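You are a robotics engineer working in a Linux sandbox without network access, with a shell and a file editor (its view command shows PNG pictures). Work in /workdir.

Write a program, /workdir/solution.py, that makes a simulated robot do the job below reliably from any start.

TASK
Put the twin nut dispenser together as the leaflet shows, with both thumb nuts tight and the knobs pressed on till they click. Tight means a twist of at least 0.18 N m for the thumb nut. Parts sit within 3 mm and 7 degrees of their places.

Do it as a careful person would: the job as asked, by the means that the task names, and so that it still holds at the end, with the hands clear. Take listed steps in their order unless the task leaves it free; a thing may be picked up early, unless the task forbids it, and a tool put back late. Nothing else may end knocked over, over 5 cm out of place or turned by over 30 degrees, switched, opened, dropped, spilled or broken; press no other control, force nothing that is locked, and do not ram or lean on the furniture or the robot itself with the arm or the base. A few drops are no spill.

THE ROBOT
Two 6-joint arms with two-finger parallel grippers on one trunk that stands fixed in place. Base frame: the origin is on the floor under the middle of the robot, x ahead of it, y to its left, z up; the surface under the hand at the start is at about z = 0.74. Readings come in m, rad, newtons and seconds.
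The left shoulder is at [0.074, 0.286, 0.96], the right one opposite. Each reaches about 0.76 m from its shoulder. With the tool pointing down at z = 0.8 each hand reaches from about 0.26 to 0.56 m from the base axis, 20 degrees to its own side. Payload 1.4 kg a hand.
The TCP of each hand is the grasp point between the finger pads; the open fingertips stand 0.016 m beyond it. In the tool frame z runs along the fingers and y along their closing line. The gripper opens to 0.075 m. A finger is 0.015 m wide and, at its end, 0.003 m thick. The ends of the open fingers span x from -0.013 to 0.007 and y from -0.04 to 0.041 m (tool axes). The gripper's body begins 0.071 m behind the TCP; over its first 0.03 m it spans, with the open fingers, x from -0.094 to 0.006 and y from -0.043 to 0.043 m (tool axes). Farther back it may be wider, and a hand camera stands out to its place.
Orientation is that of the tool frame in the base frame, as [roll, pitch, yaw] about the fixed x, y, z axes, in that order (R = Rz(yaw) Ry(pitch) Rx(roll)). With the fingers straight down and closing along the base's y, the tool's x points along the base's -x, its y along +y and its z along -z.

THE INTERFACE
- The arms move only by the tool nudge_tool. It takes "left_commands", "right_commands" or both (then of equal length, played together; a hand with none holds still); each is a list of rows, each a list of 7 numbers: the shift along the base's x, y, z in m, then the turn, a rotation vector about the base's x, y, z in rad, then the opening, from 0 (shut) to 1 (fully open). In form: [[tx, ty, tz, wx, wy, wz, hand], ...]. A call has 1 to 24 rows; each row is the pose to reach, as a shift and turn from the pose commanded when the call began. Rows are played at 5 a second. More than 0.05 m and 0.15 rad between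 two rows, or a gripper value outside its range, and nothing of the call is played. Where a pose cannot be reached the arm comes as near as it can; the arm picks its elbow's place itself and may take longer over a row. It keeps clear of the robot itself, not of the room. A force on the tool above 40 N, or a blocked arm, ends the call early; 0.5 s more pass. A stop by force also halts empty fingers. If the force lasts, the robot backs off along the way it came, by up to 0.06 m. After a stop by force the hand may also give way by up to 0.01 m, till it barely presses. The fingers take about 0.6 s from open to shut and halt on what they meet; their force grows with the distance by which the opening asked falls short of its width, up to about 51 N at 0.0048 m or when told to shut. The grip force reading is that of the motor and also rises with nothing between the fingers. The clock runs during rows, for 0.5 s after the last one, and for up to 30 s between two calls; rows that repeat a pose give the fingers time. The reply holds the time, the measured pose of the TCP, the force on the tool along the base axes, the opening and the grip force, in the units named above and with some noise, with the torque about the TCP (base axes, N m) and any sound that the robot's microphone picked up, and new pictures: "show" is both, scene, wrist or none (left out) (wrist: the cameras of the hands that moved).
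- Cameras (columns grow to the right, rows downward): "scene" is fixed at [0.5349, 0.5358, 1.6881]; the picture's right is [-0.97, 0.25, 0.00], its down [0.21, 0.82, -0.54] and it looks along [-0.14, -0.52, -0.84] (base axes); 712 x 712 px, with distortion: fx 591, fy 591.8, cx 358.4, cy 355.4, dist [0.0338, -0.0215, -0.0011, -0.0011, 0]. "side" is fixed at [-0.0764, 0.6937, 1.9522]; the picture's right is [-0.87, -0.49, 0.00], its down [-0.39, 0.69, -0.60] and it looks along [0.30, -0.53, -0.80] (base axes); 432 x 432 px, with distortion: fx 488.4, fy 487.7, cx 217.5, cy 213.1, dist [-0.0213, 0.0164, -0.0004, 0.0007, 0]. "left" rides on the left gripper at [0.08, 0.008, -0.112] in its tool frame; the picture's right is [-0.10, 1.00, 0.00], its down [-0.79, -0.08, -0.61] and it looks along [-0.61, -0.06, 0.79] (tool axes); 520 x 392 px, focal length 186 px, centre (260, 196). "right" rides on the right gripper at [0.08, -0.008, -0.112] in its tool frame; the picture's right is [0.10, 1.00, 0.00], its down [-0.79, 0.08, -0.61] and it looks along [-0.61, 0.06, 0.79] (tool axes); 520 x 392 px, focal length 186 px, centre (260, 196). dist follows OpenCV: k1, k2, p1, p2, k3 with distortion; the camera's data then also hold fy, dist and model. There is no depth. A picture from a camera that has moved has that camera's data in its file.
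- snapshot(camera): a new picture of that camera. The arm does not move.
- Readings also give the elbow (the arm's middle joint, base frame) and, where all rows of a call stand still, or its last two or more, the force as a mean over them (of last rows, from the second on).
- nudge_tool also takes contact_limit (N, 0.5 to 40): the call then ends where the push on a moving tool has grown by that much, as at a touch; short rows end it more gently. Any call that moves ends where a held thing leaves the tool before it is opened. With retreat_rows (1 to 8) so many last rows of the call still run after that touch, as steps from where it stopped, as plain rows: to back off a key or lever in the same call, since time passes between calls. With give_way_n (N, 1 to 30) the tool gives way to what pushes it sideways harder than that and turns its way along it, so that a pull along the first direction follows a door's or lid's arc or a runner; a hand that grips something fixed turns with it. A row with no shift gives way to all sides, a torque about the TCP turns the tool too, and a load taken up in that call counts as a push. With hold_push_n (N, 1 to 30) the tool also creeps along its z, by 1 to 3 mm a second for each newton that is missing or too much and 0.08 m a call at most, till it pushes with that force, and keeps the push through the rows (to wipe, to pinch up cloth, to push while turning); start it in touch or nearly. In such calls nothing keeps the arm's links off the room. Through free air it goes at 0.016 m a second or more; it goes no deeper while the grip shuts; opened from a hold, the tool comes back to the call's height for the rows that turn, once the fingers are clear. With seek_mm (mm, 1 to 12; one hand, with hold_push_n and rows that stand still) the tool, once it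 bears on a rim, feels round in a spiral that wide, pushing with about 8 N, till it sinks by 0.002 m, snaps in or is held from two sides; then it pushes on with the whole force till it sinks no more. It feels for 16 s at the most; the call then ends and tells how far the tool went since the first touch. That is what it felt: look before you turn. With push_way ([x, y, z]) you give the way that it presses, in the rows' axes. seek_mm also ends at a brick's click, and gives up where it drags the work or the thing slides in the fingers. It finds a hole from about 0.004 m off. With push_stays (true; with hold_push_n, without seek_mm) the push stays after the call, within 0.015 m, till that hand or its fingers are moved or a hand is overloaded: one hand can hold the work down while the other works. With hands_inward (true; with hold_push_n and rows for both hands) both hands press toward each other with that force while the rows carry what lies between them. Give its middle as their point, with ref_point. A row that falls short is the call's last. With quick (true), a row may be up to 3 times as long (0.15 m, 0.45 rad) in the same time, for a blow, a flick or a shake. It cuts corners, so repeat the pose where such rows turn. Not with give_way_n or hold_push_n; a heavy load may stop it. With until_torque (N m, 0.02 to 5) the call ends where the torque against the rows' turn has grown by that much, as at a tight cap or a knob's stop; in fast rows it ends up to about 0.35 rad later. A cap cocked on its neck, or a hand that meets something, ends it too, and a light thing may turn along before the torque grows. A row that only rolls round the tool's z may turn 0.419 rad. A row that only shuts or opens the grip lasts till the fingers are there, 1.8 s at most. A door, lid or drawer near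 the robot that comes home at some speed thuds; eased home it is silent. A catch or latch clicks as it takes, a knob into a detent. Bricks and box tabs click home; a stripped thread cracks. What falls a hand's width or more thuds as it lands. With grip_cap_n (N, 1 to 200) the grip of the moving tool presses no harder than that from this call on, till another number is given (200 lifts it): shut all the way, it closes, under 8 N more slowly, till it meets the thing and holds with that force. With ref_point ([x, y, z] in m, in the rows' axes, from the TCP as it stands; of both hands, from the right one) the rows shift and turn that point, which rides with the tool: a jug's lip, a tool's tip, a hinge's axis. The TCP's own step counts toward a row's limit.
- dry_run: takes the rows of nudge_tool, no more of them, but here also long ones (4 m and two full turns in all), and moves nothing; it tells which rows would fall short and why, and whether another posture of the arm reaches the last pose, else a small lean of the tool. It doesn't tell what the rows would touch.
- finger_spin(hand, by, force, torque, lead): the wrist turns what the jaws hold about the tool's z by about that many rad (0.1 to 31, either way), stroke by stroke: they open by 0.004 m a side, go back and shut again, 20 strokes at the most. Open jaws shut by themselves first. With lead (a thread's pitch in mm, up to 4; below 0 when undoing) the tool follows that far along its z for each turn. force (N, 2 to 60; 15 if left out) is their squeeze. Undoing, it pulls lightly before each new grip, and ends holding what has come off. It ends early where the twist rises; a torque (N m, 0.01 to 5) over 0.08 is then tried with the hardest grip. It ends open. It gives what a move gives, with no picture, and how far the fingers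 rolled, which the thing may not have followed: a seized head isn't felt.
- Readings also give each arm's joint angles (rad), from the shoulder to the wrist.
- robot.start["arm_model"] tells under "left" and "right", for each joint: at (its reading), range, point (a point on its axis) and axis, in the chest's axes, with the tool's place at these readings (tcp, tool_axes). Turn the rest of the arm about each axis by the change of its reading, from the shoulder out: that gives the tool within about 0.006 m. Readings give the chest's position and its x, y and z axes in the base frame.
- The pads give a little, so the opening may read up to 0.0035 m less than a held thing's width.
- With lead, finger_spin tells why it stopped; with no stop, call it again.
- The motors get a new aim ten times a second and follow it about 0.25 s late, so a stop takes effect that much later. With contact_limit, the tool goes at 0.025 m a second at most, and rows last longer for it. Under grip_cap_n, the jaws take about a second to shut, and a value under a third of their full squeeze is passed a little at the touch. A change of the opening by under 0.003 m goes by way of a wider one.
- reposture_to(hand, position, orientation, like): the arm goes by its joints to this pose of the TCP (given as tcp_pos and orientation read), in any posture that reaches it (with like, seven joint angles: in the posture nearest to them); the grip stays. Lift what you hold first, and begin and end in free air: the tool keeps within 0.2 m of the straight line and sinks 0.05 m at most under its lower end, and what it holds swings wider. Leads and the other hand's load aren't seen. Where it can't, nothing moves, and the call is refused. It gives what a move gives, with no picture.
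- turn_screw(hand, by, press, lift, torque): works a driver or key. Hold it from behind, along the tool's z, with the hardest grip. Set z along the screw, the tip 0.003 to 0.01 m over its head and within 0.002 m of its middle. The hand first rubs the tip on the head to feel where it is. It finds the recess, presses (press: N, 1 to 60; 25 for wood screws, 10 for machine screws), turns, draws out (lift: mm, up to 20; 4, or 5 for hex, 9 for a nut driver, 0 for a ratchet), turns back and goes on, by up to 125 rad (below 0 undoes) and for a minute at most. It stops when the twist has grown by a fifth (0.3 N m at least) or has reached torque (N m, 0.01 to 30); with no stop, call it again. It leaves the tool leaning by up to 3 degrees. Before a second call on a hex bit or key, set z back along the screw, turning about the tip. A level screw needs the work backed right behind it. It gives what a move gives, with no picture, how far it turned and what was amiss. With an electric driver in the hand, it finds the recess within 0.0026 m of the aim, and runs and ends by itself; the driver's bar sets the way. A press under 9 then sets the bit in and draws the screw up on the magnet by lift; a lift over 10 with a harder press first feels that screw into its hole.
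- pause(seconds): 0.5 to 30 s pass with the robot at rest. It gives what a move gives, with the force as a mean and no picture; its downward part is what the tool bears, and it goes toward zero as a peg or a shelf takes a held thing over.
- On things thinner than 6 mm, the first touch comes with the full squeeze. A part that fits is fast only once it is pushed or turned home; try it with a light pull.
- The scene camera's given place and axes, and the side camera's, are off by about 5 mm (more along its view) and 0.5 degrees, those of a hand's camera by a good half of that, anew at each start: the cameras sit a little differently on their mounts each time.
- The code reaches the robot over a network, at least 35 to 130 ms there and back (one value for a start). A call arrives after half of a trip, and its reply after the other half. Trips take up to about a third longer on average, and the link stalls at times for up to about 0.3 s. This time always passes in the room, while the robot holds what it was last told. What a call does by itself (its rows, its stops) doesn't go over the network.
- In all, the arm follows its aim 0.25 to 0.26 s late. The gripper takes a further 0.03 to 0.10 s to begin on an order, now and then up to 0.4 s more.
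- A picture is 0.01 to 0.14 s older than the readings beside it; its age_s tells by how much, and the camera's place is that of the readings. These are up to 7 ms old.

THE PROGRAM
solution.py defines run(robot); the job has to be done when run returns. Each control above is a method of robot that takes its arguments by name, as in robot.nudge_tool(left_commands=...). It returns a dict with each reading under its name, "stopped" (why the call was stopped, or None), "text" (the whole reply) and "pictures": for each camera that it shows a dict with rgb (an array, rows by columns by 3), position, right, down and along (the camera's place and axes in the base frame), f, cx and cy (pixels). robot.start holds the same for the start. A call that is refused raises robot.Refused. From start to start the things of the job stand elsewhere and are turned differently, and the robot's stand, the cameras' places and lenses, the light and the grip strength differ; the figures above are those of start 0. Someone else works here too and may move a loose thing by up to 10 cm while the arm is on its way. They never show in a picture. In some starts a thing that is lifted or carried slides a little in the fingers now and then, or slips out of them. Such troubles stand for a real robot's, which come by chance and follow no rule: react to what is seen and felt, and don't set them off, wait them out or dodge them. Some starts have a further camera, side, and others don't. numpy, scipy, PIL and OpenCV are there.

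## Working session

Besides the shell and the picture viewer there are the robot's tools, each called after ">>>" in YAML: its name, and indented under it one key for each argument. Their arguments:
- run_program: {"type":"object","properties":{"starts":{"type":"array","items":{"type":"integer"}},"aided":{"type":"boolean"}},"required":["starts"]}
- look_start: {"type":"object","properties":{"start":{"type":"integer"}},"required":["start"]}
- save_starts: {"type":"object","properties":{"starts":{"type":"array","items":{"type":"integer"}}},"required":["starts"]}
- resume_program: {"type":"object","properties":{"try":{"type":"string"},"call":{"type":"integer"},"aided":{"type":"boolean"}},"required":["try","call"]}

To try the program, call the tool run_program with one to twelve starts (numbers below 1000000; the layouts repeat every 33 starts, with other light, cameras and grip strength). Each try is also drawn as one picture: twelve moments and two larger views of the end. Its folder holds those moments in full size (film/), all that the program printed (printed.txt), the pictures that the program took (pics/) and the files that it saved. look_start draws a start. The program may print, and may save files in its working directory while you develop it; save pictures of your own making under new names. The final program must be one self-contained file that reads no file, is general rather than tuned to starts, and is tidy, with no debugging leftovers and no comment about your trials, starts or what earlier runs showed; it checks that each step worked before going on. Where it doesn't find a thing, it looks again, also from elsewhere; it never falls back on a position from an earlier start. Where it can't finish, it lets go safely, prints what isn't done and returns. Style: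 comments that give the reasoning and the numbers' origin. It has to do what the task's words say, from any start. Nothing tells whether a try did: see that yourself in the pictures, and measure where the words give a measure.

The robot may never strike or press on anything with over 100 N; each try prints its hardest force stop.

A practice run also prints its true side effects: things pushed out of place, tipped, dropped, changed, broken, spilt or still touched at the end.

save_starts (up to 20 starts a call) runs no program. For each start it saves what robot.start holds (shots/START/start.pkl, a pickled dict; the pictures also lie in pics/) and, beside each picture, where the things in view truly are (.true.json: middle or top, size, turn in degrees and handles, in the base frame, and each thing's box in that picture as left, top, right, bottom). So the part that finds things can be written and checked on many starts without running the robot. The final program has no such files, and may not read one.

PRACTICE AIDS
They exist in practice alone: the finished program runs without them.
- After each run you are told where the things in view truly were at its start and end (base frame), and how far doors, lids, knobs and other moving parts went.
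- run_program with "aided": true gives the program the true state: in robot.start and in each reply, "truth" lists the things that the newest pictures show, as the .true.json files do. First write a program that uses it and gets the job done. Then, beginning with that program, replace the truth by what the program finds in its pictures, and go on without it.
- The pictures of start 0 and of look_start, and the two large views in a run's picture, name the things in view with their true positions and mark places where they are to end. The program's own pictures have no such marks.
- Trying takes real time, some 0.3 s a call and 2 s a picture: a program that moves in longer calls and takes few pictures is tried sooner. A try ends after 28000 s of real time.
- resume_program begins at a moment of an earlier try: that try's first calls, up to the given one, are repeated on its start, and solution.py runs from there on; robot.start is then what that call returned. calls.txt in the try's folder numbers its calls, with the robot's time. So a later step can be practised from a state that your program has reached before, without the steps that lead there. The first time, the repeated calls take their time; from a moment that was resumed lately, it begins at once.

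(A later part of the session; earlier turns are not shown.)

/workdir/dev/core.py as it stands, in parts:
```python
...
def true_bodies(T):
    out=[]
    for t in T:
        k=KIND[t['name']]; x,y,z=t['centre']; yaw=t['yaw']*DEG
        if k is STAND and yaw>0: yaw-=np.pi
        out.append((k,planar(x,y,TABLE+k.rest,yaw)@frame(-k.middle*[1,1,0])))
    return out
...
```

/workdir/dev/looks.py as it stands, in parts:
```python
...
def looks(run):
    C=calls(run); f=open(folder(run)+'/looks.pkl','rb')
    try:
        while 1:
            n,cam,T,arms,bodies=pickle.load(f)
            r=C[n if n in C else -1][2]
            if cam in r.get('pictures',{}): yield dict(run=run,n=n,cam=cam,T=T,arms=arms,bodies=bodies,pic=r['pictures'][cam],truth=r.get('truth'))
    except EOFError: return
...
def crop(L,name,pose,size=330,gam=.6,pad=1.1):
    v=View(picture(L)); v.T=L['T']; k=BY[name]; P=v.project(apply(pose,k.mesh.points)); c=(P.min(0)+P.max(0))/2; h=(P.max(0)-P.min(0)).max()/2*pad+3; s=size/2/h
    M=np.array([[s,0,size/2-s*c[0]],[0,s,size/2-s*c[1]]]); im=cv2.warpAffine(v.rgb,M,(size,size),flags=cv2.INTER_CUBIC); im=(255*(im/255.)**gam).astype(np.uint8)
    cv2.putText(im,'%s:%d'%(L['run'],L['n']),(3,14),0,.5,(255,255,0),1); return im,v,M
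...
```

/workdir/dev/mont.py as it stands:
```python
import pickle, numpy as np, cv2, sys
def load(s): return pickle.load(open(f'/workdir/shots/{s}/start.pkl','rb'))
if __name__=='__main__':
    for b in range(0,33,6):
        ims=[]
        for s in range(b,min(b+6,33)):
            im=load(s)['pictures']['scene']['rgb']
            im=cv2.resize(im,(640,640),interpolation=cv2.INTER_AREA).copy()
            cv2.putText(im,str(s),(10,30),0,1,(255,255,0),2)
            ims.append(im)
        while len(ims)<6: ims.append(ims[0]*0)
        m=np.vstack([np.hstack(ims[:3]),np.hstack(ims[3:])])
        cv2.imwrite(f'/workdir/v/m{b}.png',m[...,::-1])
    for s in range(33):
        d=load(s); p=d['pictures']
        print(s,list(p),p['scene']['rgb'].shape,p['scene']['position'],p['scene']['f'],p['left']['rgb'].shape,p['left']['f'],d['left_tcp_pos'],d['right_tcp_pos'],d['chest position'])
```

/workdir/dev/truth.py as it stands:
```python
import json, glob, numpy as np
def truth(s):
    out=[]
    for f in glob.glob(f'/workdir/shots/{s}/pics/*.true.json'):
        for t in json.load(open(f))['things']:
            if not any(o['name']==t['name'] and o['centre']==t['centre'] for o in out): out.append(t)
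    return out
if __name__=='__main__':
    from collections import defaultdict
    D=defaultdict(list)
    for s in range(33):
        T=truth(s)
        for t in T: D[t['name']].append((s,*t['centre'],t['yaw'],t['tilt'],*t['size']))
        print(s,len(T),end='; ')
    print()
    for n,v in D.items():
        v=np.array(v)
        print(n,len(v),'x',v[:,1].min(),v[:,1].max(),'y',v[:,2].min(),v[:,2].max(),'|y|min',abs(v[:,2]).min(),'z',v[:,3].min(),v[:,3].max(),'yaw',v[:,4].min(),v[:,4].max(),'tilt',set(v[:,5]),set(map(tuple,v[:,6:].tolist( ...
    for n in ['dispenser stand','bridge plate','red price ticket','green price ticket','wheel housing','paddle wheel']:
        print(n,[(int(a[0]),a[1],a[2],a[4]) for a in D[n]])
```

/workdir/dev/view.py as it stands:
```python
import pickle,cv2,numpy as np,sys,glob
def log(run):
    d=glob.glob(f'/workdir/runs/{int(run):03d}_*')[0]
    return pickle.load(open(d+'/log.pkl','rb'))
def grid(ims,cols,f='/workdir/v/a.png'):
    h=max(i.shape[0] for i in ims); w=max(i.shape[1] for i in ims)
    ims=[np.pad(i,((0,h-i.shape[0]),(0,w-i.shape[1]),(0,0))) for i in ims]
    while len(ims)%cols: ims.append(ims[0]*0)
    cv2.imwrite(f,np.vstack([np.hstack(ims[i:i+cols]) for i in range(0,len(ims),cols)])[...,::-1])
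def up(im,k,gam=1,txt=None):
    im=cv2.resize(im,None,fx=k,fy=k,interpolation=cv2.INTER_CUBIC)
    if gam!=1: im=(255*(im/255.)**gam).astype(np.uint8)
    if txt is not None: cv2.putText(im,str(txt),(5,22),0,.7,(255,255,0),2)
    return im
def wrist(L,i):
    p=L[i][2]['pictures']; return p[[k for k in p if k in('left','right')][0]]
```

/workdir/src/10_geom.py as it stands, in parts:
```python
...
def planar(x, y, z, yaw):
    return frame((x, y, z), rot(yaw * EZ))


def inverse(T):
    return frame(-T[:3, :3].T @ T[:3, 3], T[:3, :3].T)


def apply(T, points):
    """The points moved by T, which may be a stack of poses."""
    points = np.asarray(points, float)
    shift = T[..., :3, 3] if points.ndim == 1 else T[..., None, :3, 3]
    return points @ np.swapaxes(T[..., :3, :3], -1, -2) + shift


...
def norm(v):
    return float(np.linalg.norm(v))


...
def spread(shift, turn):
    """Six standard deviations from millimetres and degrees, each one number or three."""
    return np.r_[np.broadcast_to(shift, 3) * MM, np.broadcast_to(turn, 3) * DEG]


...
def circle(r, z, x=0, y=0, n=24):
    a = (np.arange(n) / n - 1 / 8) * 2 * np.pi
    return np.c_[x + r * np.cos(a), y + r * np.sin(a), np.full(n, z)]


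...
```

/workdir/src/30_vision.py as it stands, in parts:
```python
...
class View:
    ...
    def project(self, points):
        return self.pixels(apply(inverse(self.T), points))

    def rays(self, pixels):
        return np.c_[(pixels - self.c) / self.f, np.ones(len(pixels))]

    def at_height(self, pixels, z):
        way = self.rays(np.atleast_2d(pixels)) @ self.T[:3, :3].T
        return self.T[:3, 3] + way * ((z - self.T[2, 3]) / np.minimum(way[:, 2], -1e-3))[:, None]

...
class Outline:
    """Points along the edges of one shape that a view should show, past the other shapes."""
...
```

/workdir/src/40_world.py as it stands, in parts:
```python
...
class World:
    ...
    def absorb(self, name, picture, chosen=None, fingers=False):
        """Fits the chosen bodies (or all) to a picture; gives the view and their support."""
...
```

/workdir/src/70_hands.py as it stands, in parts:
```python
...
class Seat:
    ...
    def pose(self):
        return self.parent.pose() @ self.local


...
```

View /workdir/v/a.png

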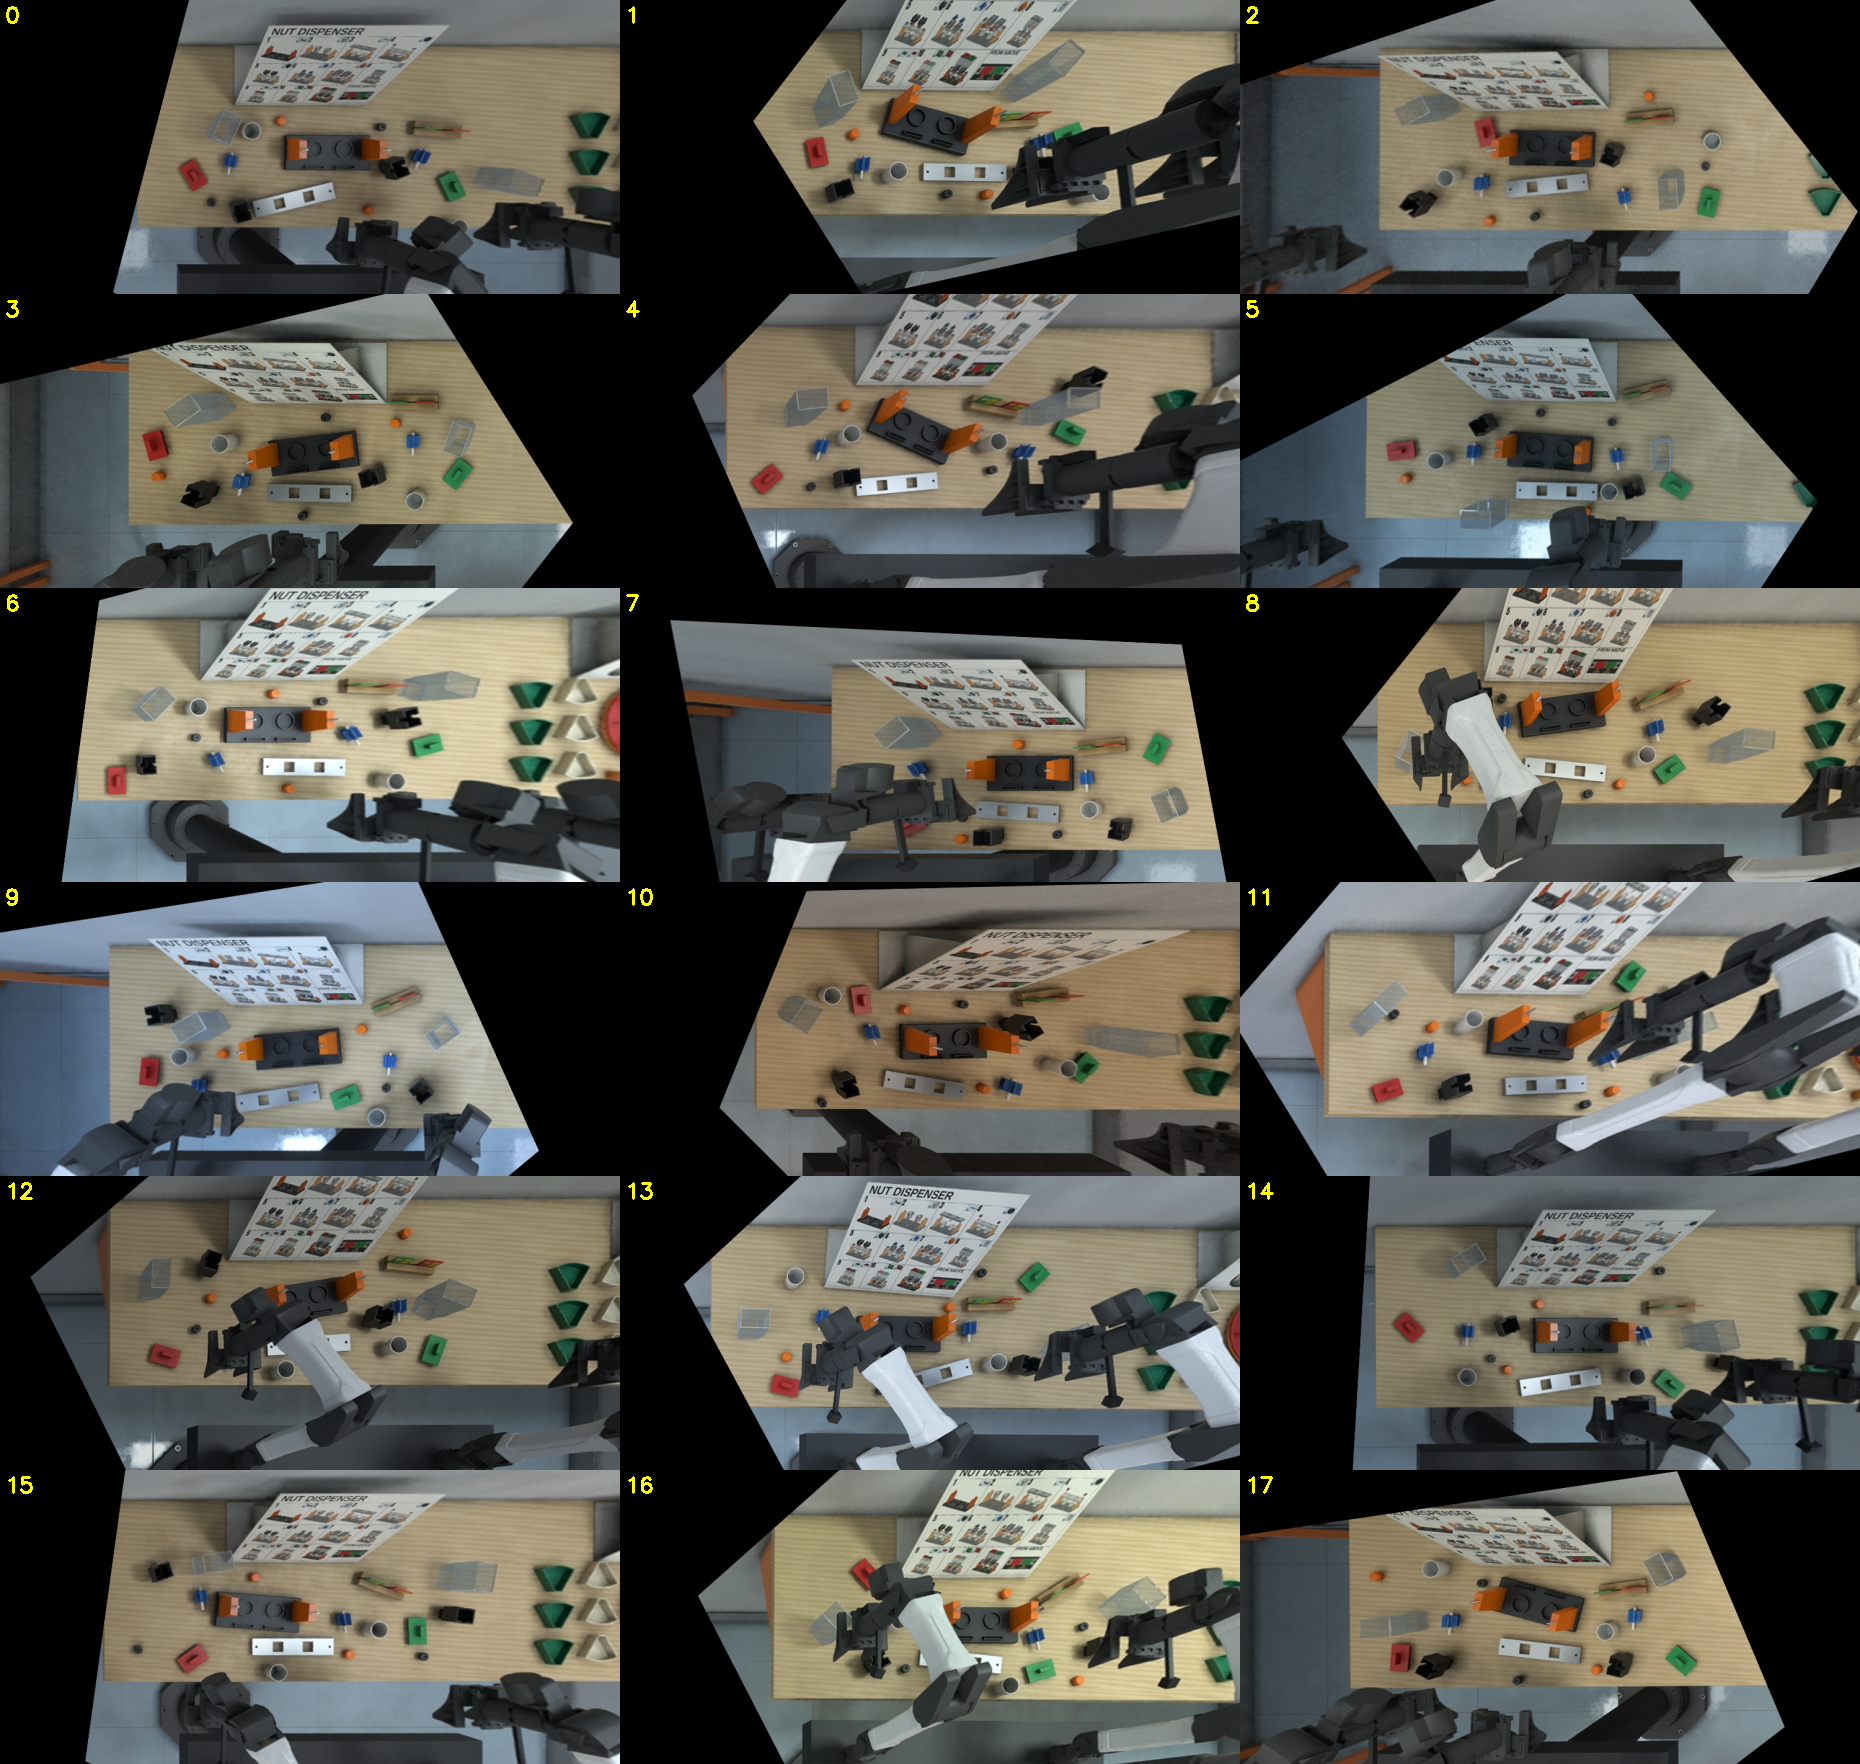

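```bash
cd /workdir/dev; cat > t_leaf2.py <<'EOF'
from core import *
ims=[]
for st in (0,7,9,13,14,15,10):
    d=load(st); w=World(d)
    for k,T in true_bodies(truth(st)): w.add(k,T,spread((.5,.5,.2),(.1,.1,.5)))
    v,s=w.absorb('scene',d['pictures']['scene'])
    wood=w.woods['scene']; c=(v.rgb.astype(np.float32)+8)/(wood+8); L=np.log(c); light=L.mean(2); gre=(L[...,2]-L[...,0])
    m=((light>-.25)&(gre>.12)).astype(np.uint8)
    m=cv2.morphologyEx(m,cv2.MORPH_OPEN,np.ones((2,2)))
    S=next(b for b in w.bodies if b.kind is STAND).pose()
    cs,_=cv2.findContours(m,cv2.RETR_EXTERNAL,cv2.CHAIN_APPROX_SIMPLE)
    p0=v.project(np.array([[S[0,3]+.24,S[1,3],.85]]))[0]
    c=[c for c in cs if cv2.pointPolygonTest(cv2.convexHull(c),tuple(p0),False)>0]
    im=v.rgb.copy()
    if c:
        c=cv2.convexHull(max(c,key=cv2.contourArea)); q=cv2.approxPolyDP(c,12,True)[:,0].astype(float); cv2.polylines(im,[q.astype(int)],True,(255,0,255))
        P=v.at_height(q,TABLE+.004); o=np.argsort(P[:,0]); print(st,len(q),'stand',S[:2,3].round(3),'bottom',P[o[:2],:2].round(3).tolist(),end=' ')
        if len(q)==4:
            ys=sorted(P[o[:2],1]); 
            for i,y in zip(sorted(o[2:],key=lambda i:P[i,1]),ys):
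                r=v.rays(q[i:i+1])[0]@v.T[:3,:3].T; t=(y-v.T[1,3])/r[1]; print('top',(v.T[:3,3]+t*r).round(3),end=' ')
        print()
    if st in(7,9,13,14): ims.append(im)
grid(ims,2)
EOF
python t_leaf2.py
```

```text
0 6 stand [ 0.515 -0.05 ] bottom [[0.655, 0.244], [0.655, -0.171]] 
7 6 stand [ 0.419 -0.341] bottom [[0.548, -0.501], [0.549, -0.094]] 
9 5 stand [0.477 0.039] bottom [[0.606, 0.246], [0.607, -0.165]] 
13 5 stand [0.507 0.1  ] bottom [[0.614, -0.074], [0.644, 0.338]] 
14 6 stand [ 0.503 -0.09 ] bottom [[0.645, -0.257], [0.646, 0.161]] 
15 6 stand [0.548 0.163] bottom [[0.656, 0.368], [0.696, -0.159]] 
10 6 stand [ 0.498 -0.041] bottom [[-0.508, -2.738], [0.169, -0.635]] 
```

View /workdir/v/a.png

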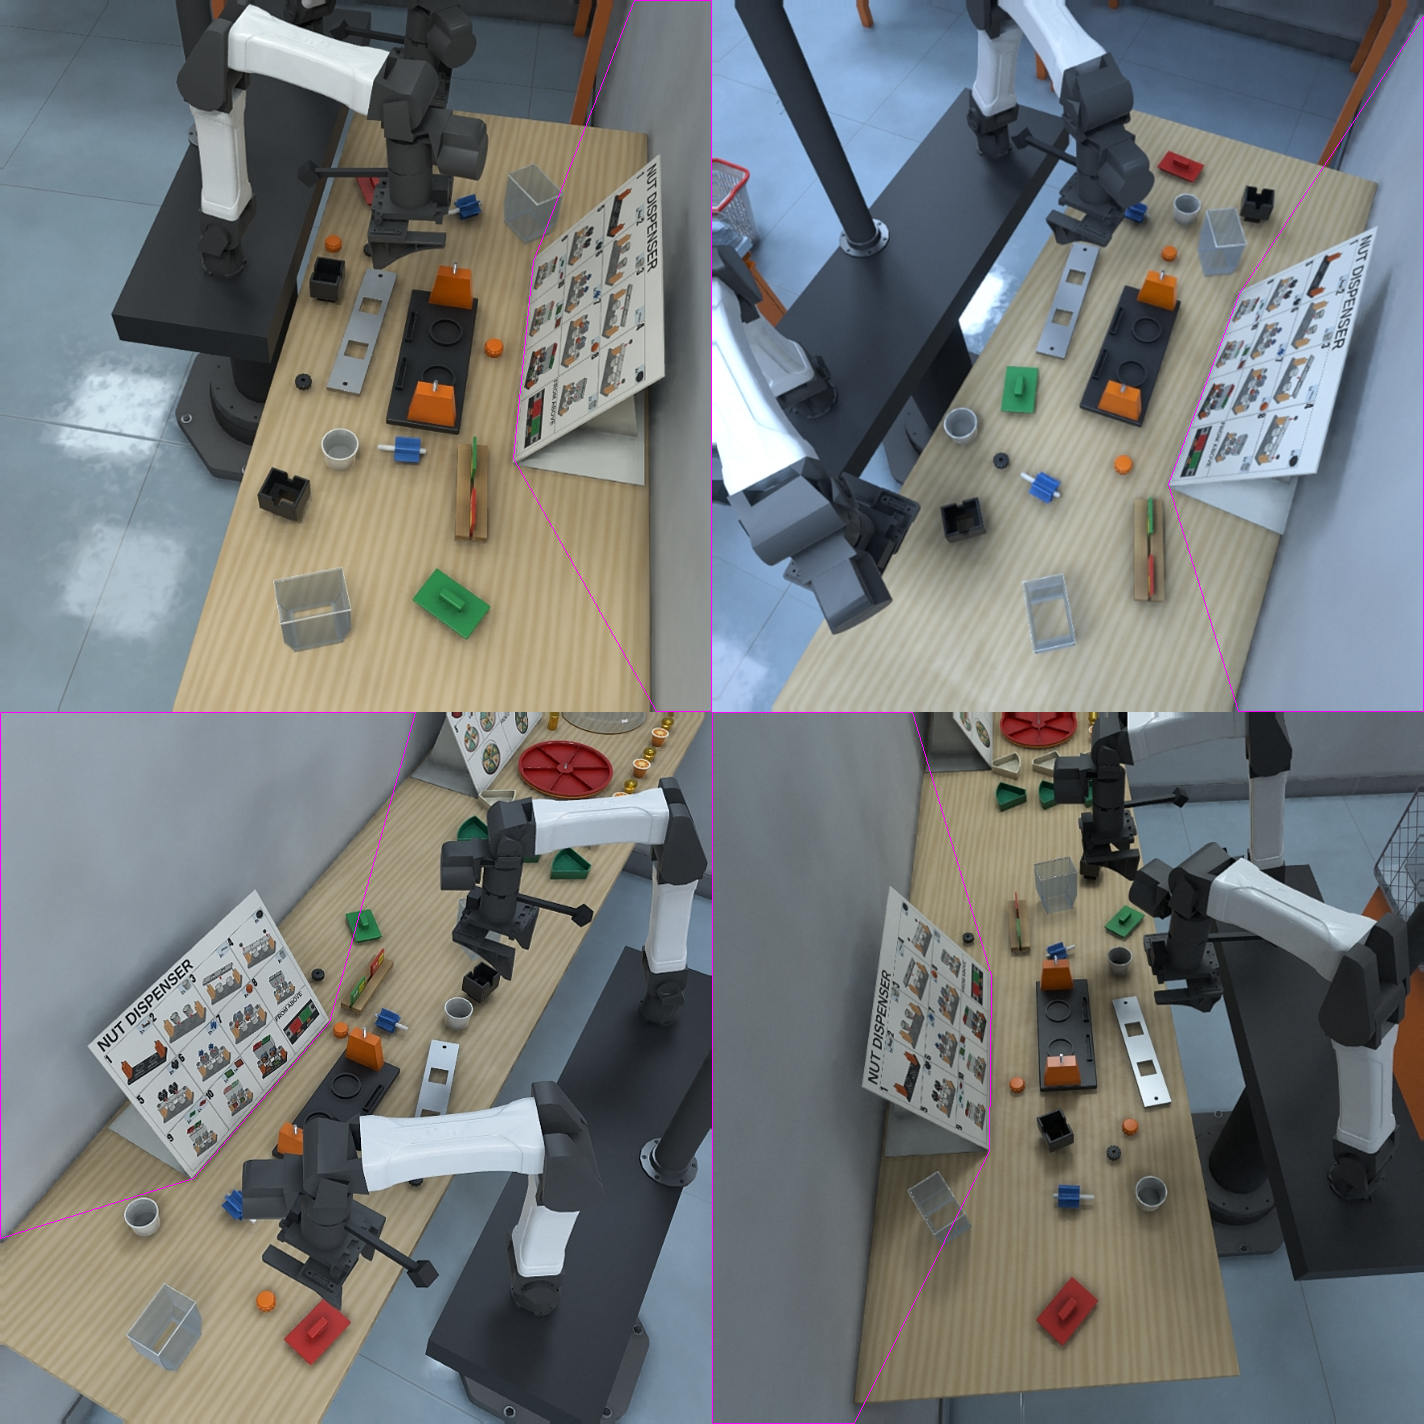

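```bash
cd /workdir/dev; cat > t_leaf2.py <<'EOF'
from core import *
C={7:[(515,461),(537,248),(664,377),(660,155)],9:[(458,484),(527,294),(603,472),(664,226)],13:[(191,465),(329,310),(88,335),(255,179)],14:[(276,437),(279,263),(150,375),(179,174)]}
for st,q in C.items():
    d=load(st); w=World(d); q=np.array(q,float)
    for k,T in true_bodies(truth(st)): w.add(k,T,spread((.5,.5,.2),(.1,.1,.5)))
    v,s=w.absorb('scene',d['pictures']['scene'])
    P=v.at_height(q[:2],TABLE+.003); print(st,P.round(3).tolist(),'w %.3f'%norm(P[0]-P[1]),end=' ')
    for i in 0,1:
        r=v.rays(q[2+i:3+i])[0]@v.T[:3,:3].T; t=(P[i,1]-v.T[1,3])/r[1]; print('top',(v.T[:3,3]+t*r-P[i]).round(3),end=' ')
    print()
EOF
python t_leaf2.py; cat > t_rack.py <<'EOF'
from looks import *
c=[]
for run in ['020_0','020_2','020_3','020_10','020_9','020_24']:
    for L in looks(run):
        st=int(run.split('_')[1]); t=[x for x in truth(st) if 'ticket' in x['name']]
        if len(t)<2: continue
        m=np.mean([x['centre'] for x in t],0); m[2]=TABLE; pose=planar(*m,t[0]['yaw']*DEG)
        l=apply(inverse(L['T']),m)
        if l[2]>.05 and abs(l[0]/l[2])<.9 and abs(l[1]/l[2])<.7: c.append((norm(l),L,pose,apply(inverse(pose),L['T'][:3,3]),t))
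c.sort(key=lambda x:x[0]); out=[]
for x in c:
    if all(norm(x[3]-y[3])>.05 for y in out) and len(out)<9: out.append(x)
ims=[]
for d,L,pose,_,t in out:
    im,v,M=crop(L,'ticket rack',pose,560,1,1.15); o=Outline(v,RACK.mesh,pose,spacing=3)
    for p in o.pixel: cv2.circle(im,tuple(np.round(M@np.r_[p,1]).astype(int)),1,(255,0,255),-1)
    ims.append(im); print([(x['name'][0],apply(inverse(pose),x['centre']).round(3),x['yaw']) for x in t])
grid(ims,3)
EOF
python t_rack.py
```

```text
7 [[0.551, -0.505, 0.743], [0.554, -0.06, 0.743]] w 0.445 top [0.15  0.    0.249] top [0.153 0.    0.234] 
9 [[0.61, -0.164, 0.743], [0.607, 0.245, 0.743]] w 0.409 top [0.15  0.    0.248] top [0.146 0.    0.265] 
13 [[0.649, 0.337, 0.743], [0.614, -0.075, 0.743]] w 0.414 top [0.135 0.    0.274] top [0.141 0.    0.273] 
14 [[0.648, 0.158, 0.743], [0.645, -0.258, 0.743]] w 0.416 top [0.152 0.    0.256] top [0.15  0.    0.262] 
[('r', array([0.043, 0.   , 0.029]), -82.0), ('g', array([-0.043, -0.   ,  0.029]), -82.0)]
[('r', array([ 0.043, -0.   ,  0.029]), -84.0), ('g', array([-0.043,  0.   ,  0.029]), -84.0)]
[('r', array([0.043, 0.   , 0.029]), -94.0), ('g', array([-0.043, -0.   ,  0.029]), -94.0)]
[('r', array([0.043, 0.   , 0.029]), -95.0), ('g', array([-0.043, -0.   ,  0.029]), -95.0)]
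[('r', array([0.043, 0.   , 0.029]), -69.0), ('g', array([-0.043, -0.   ,  0.029]), -69.0)]
[('r', array([0.043, 0.   , 0.029]), -94.0), ('g', array([-0.043, -0.   ,  0.029]), -94.0)]
[('r', array([0.043, 0.   , 0.029]), -82.0), ('g', array([-0.043, -0.   ,  0.029]), -82.0)]
[('r', array([0.043, 0.   , 0.029]), -94.0), ('g', array([-0.043, -0.   ,  0.029]), -94.0)]
[('r', array([0.043, 0.   , 0.029]), -94.0), ('g', array([-0.043, -0.   ,  0.029]), -94.0)]
```

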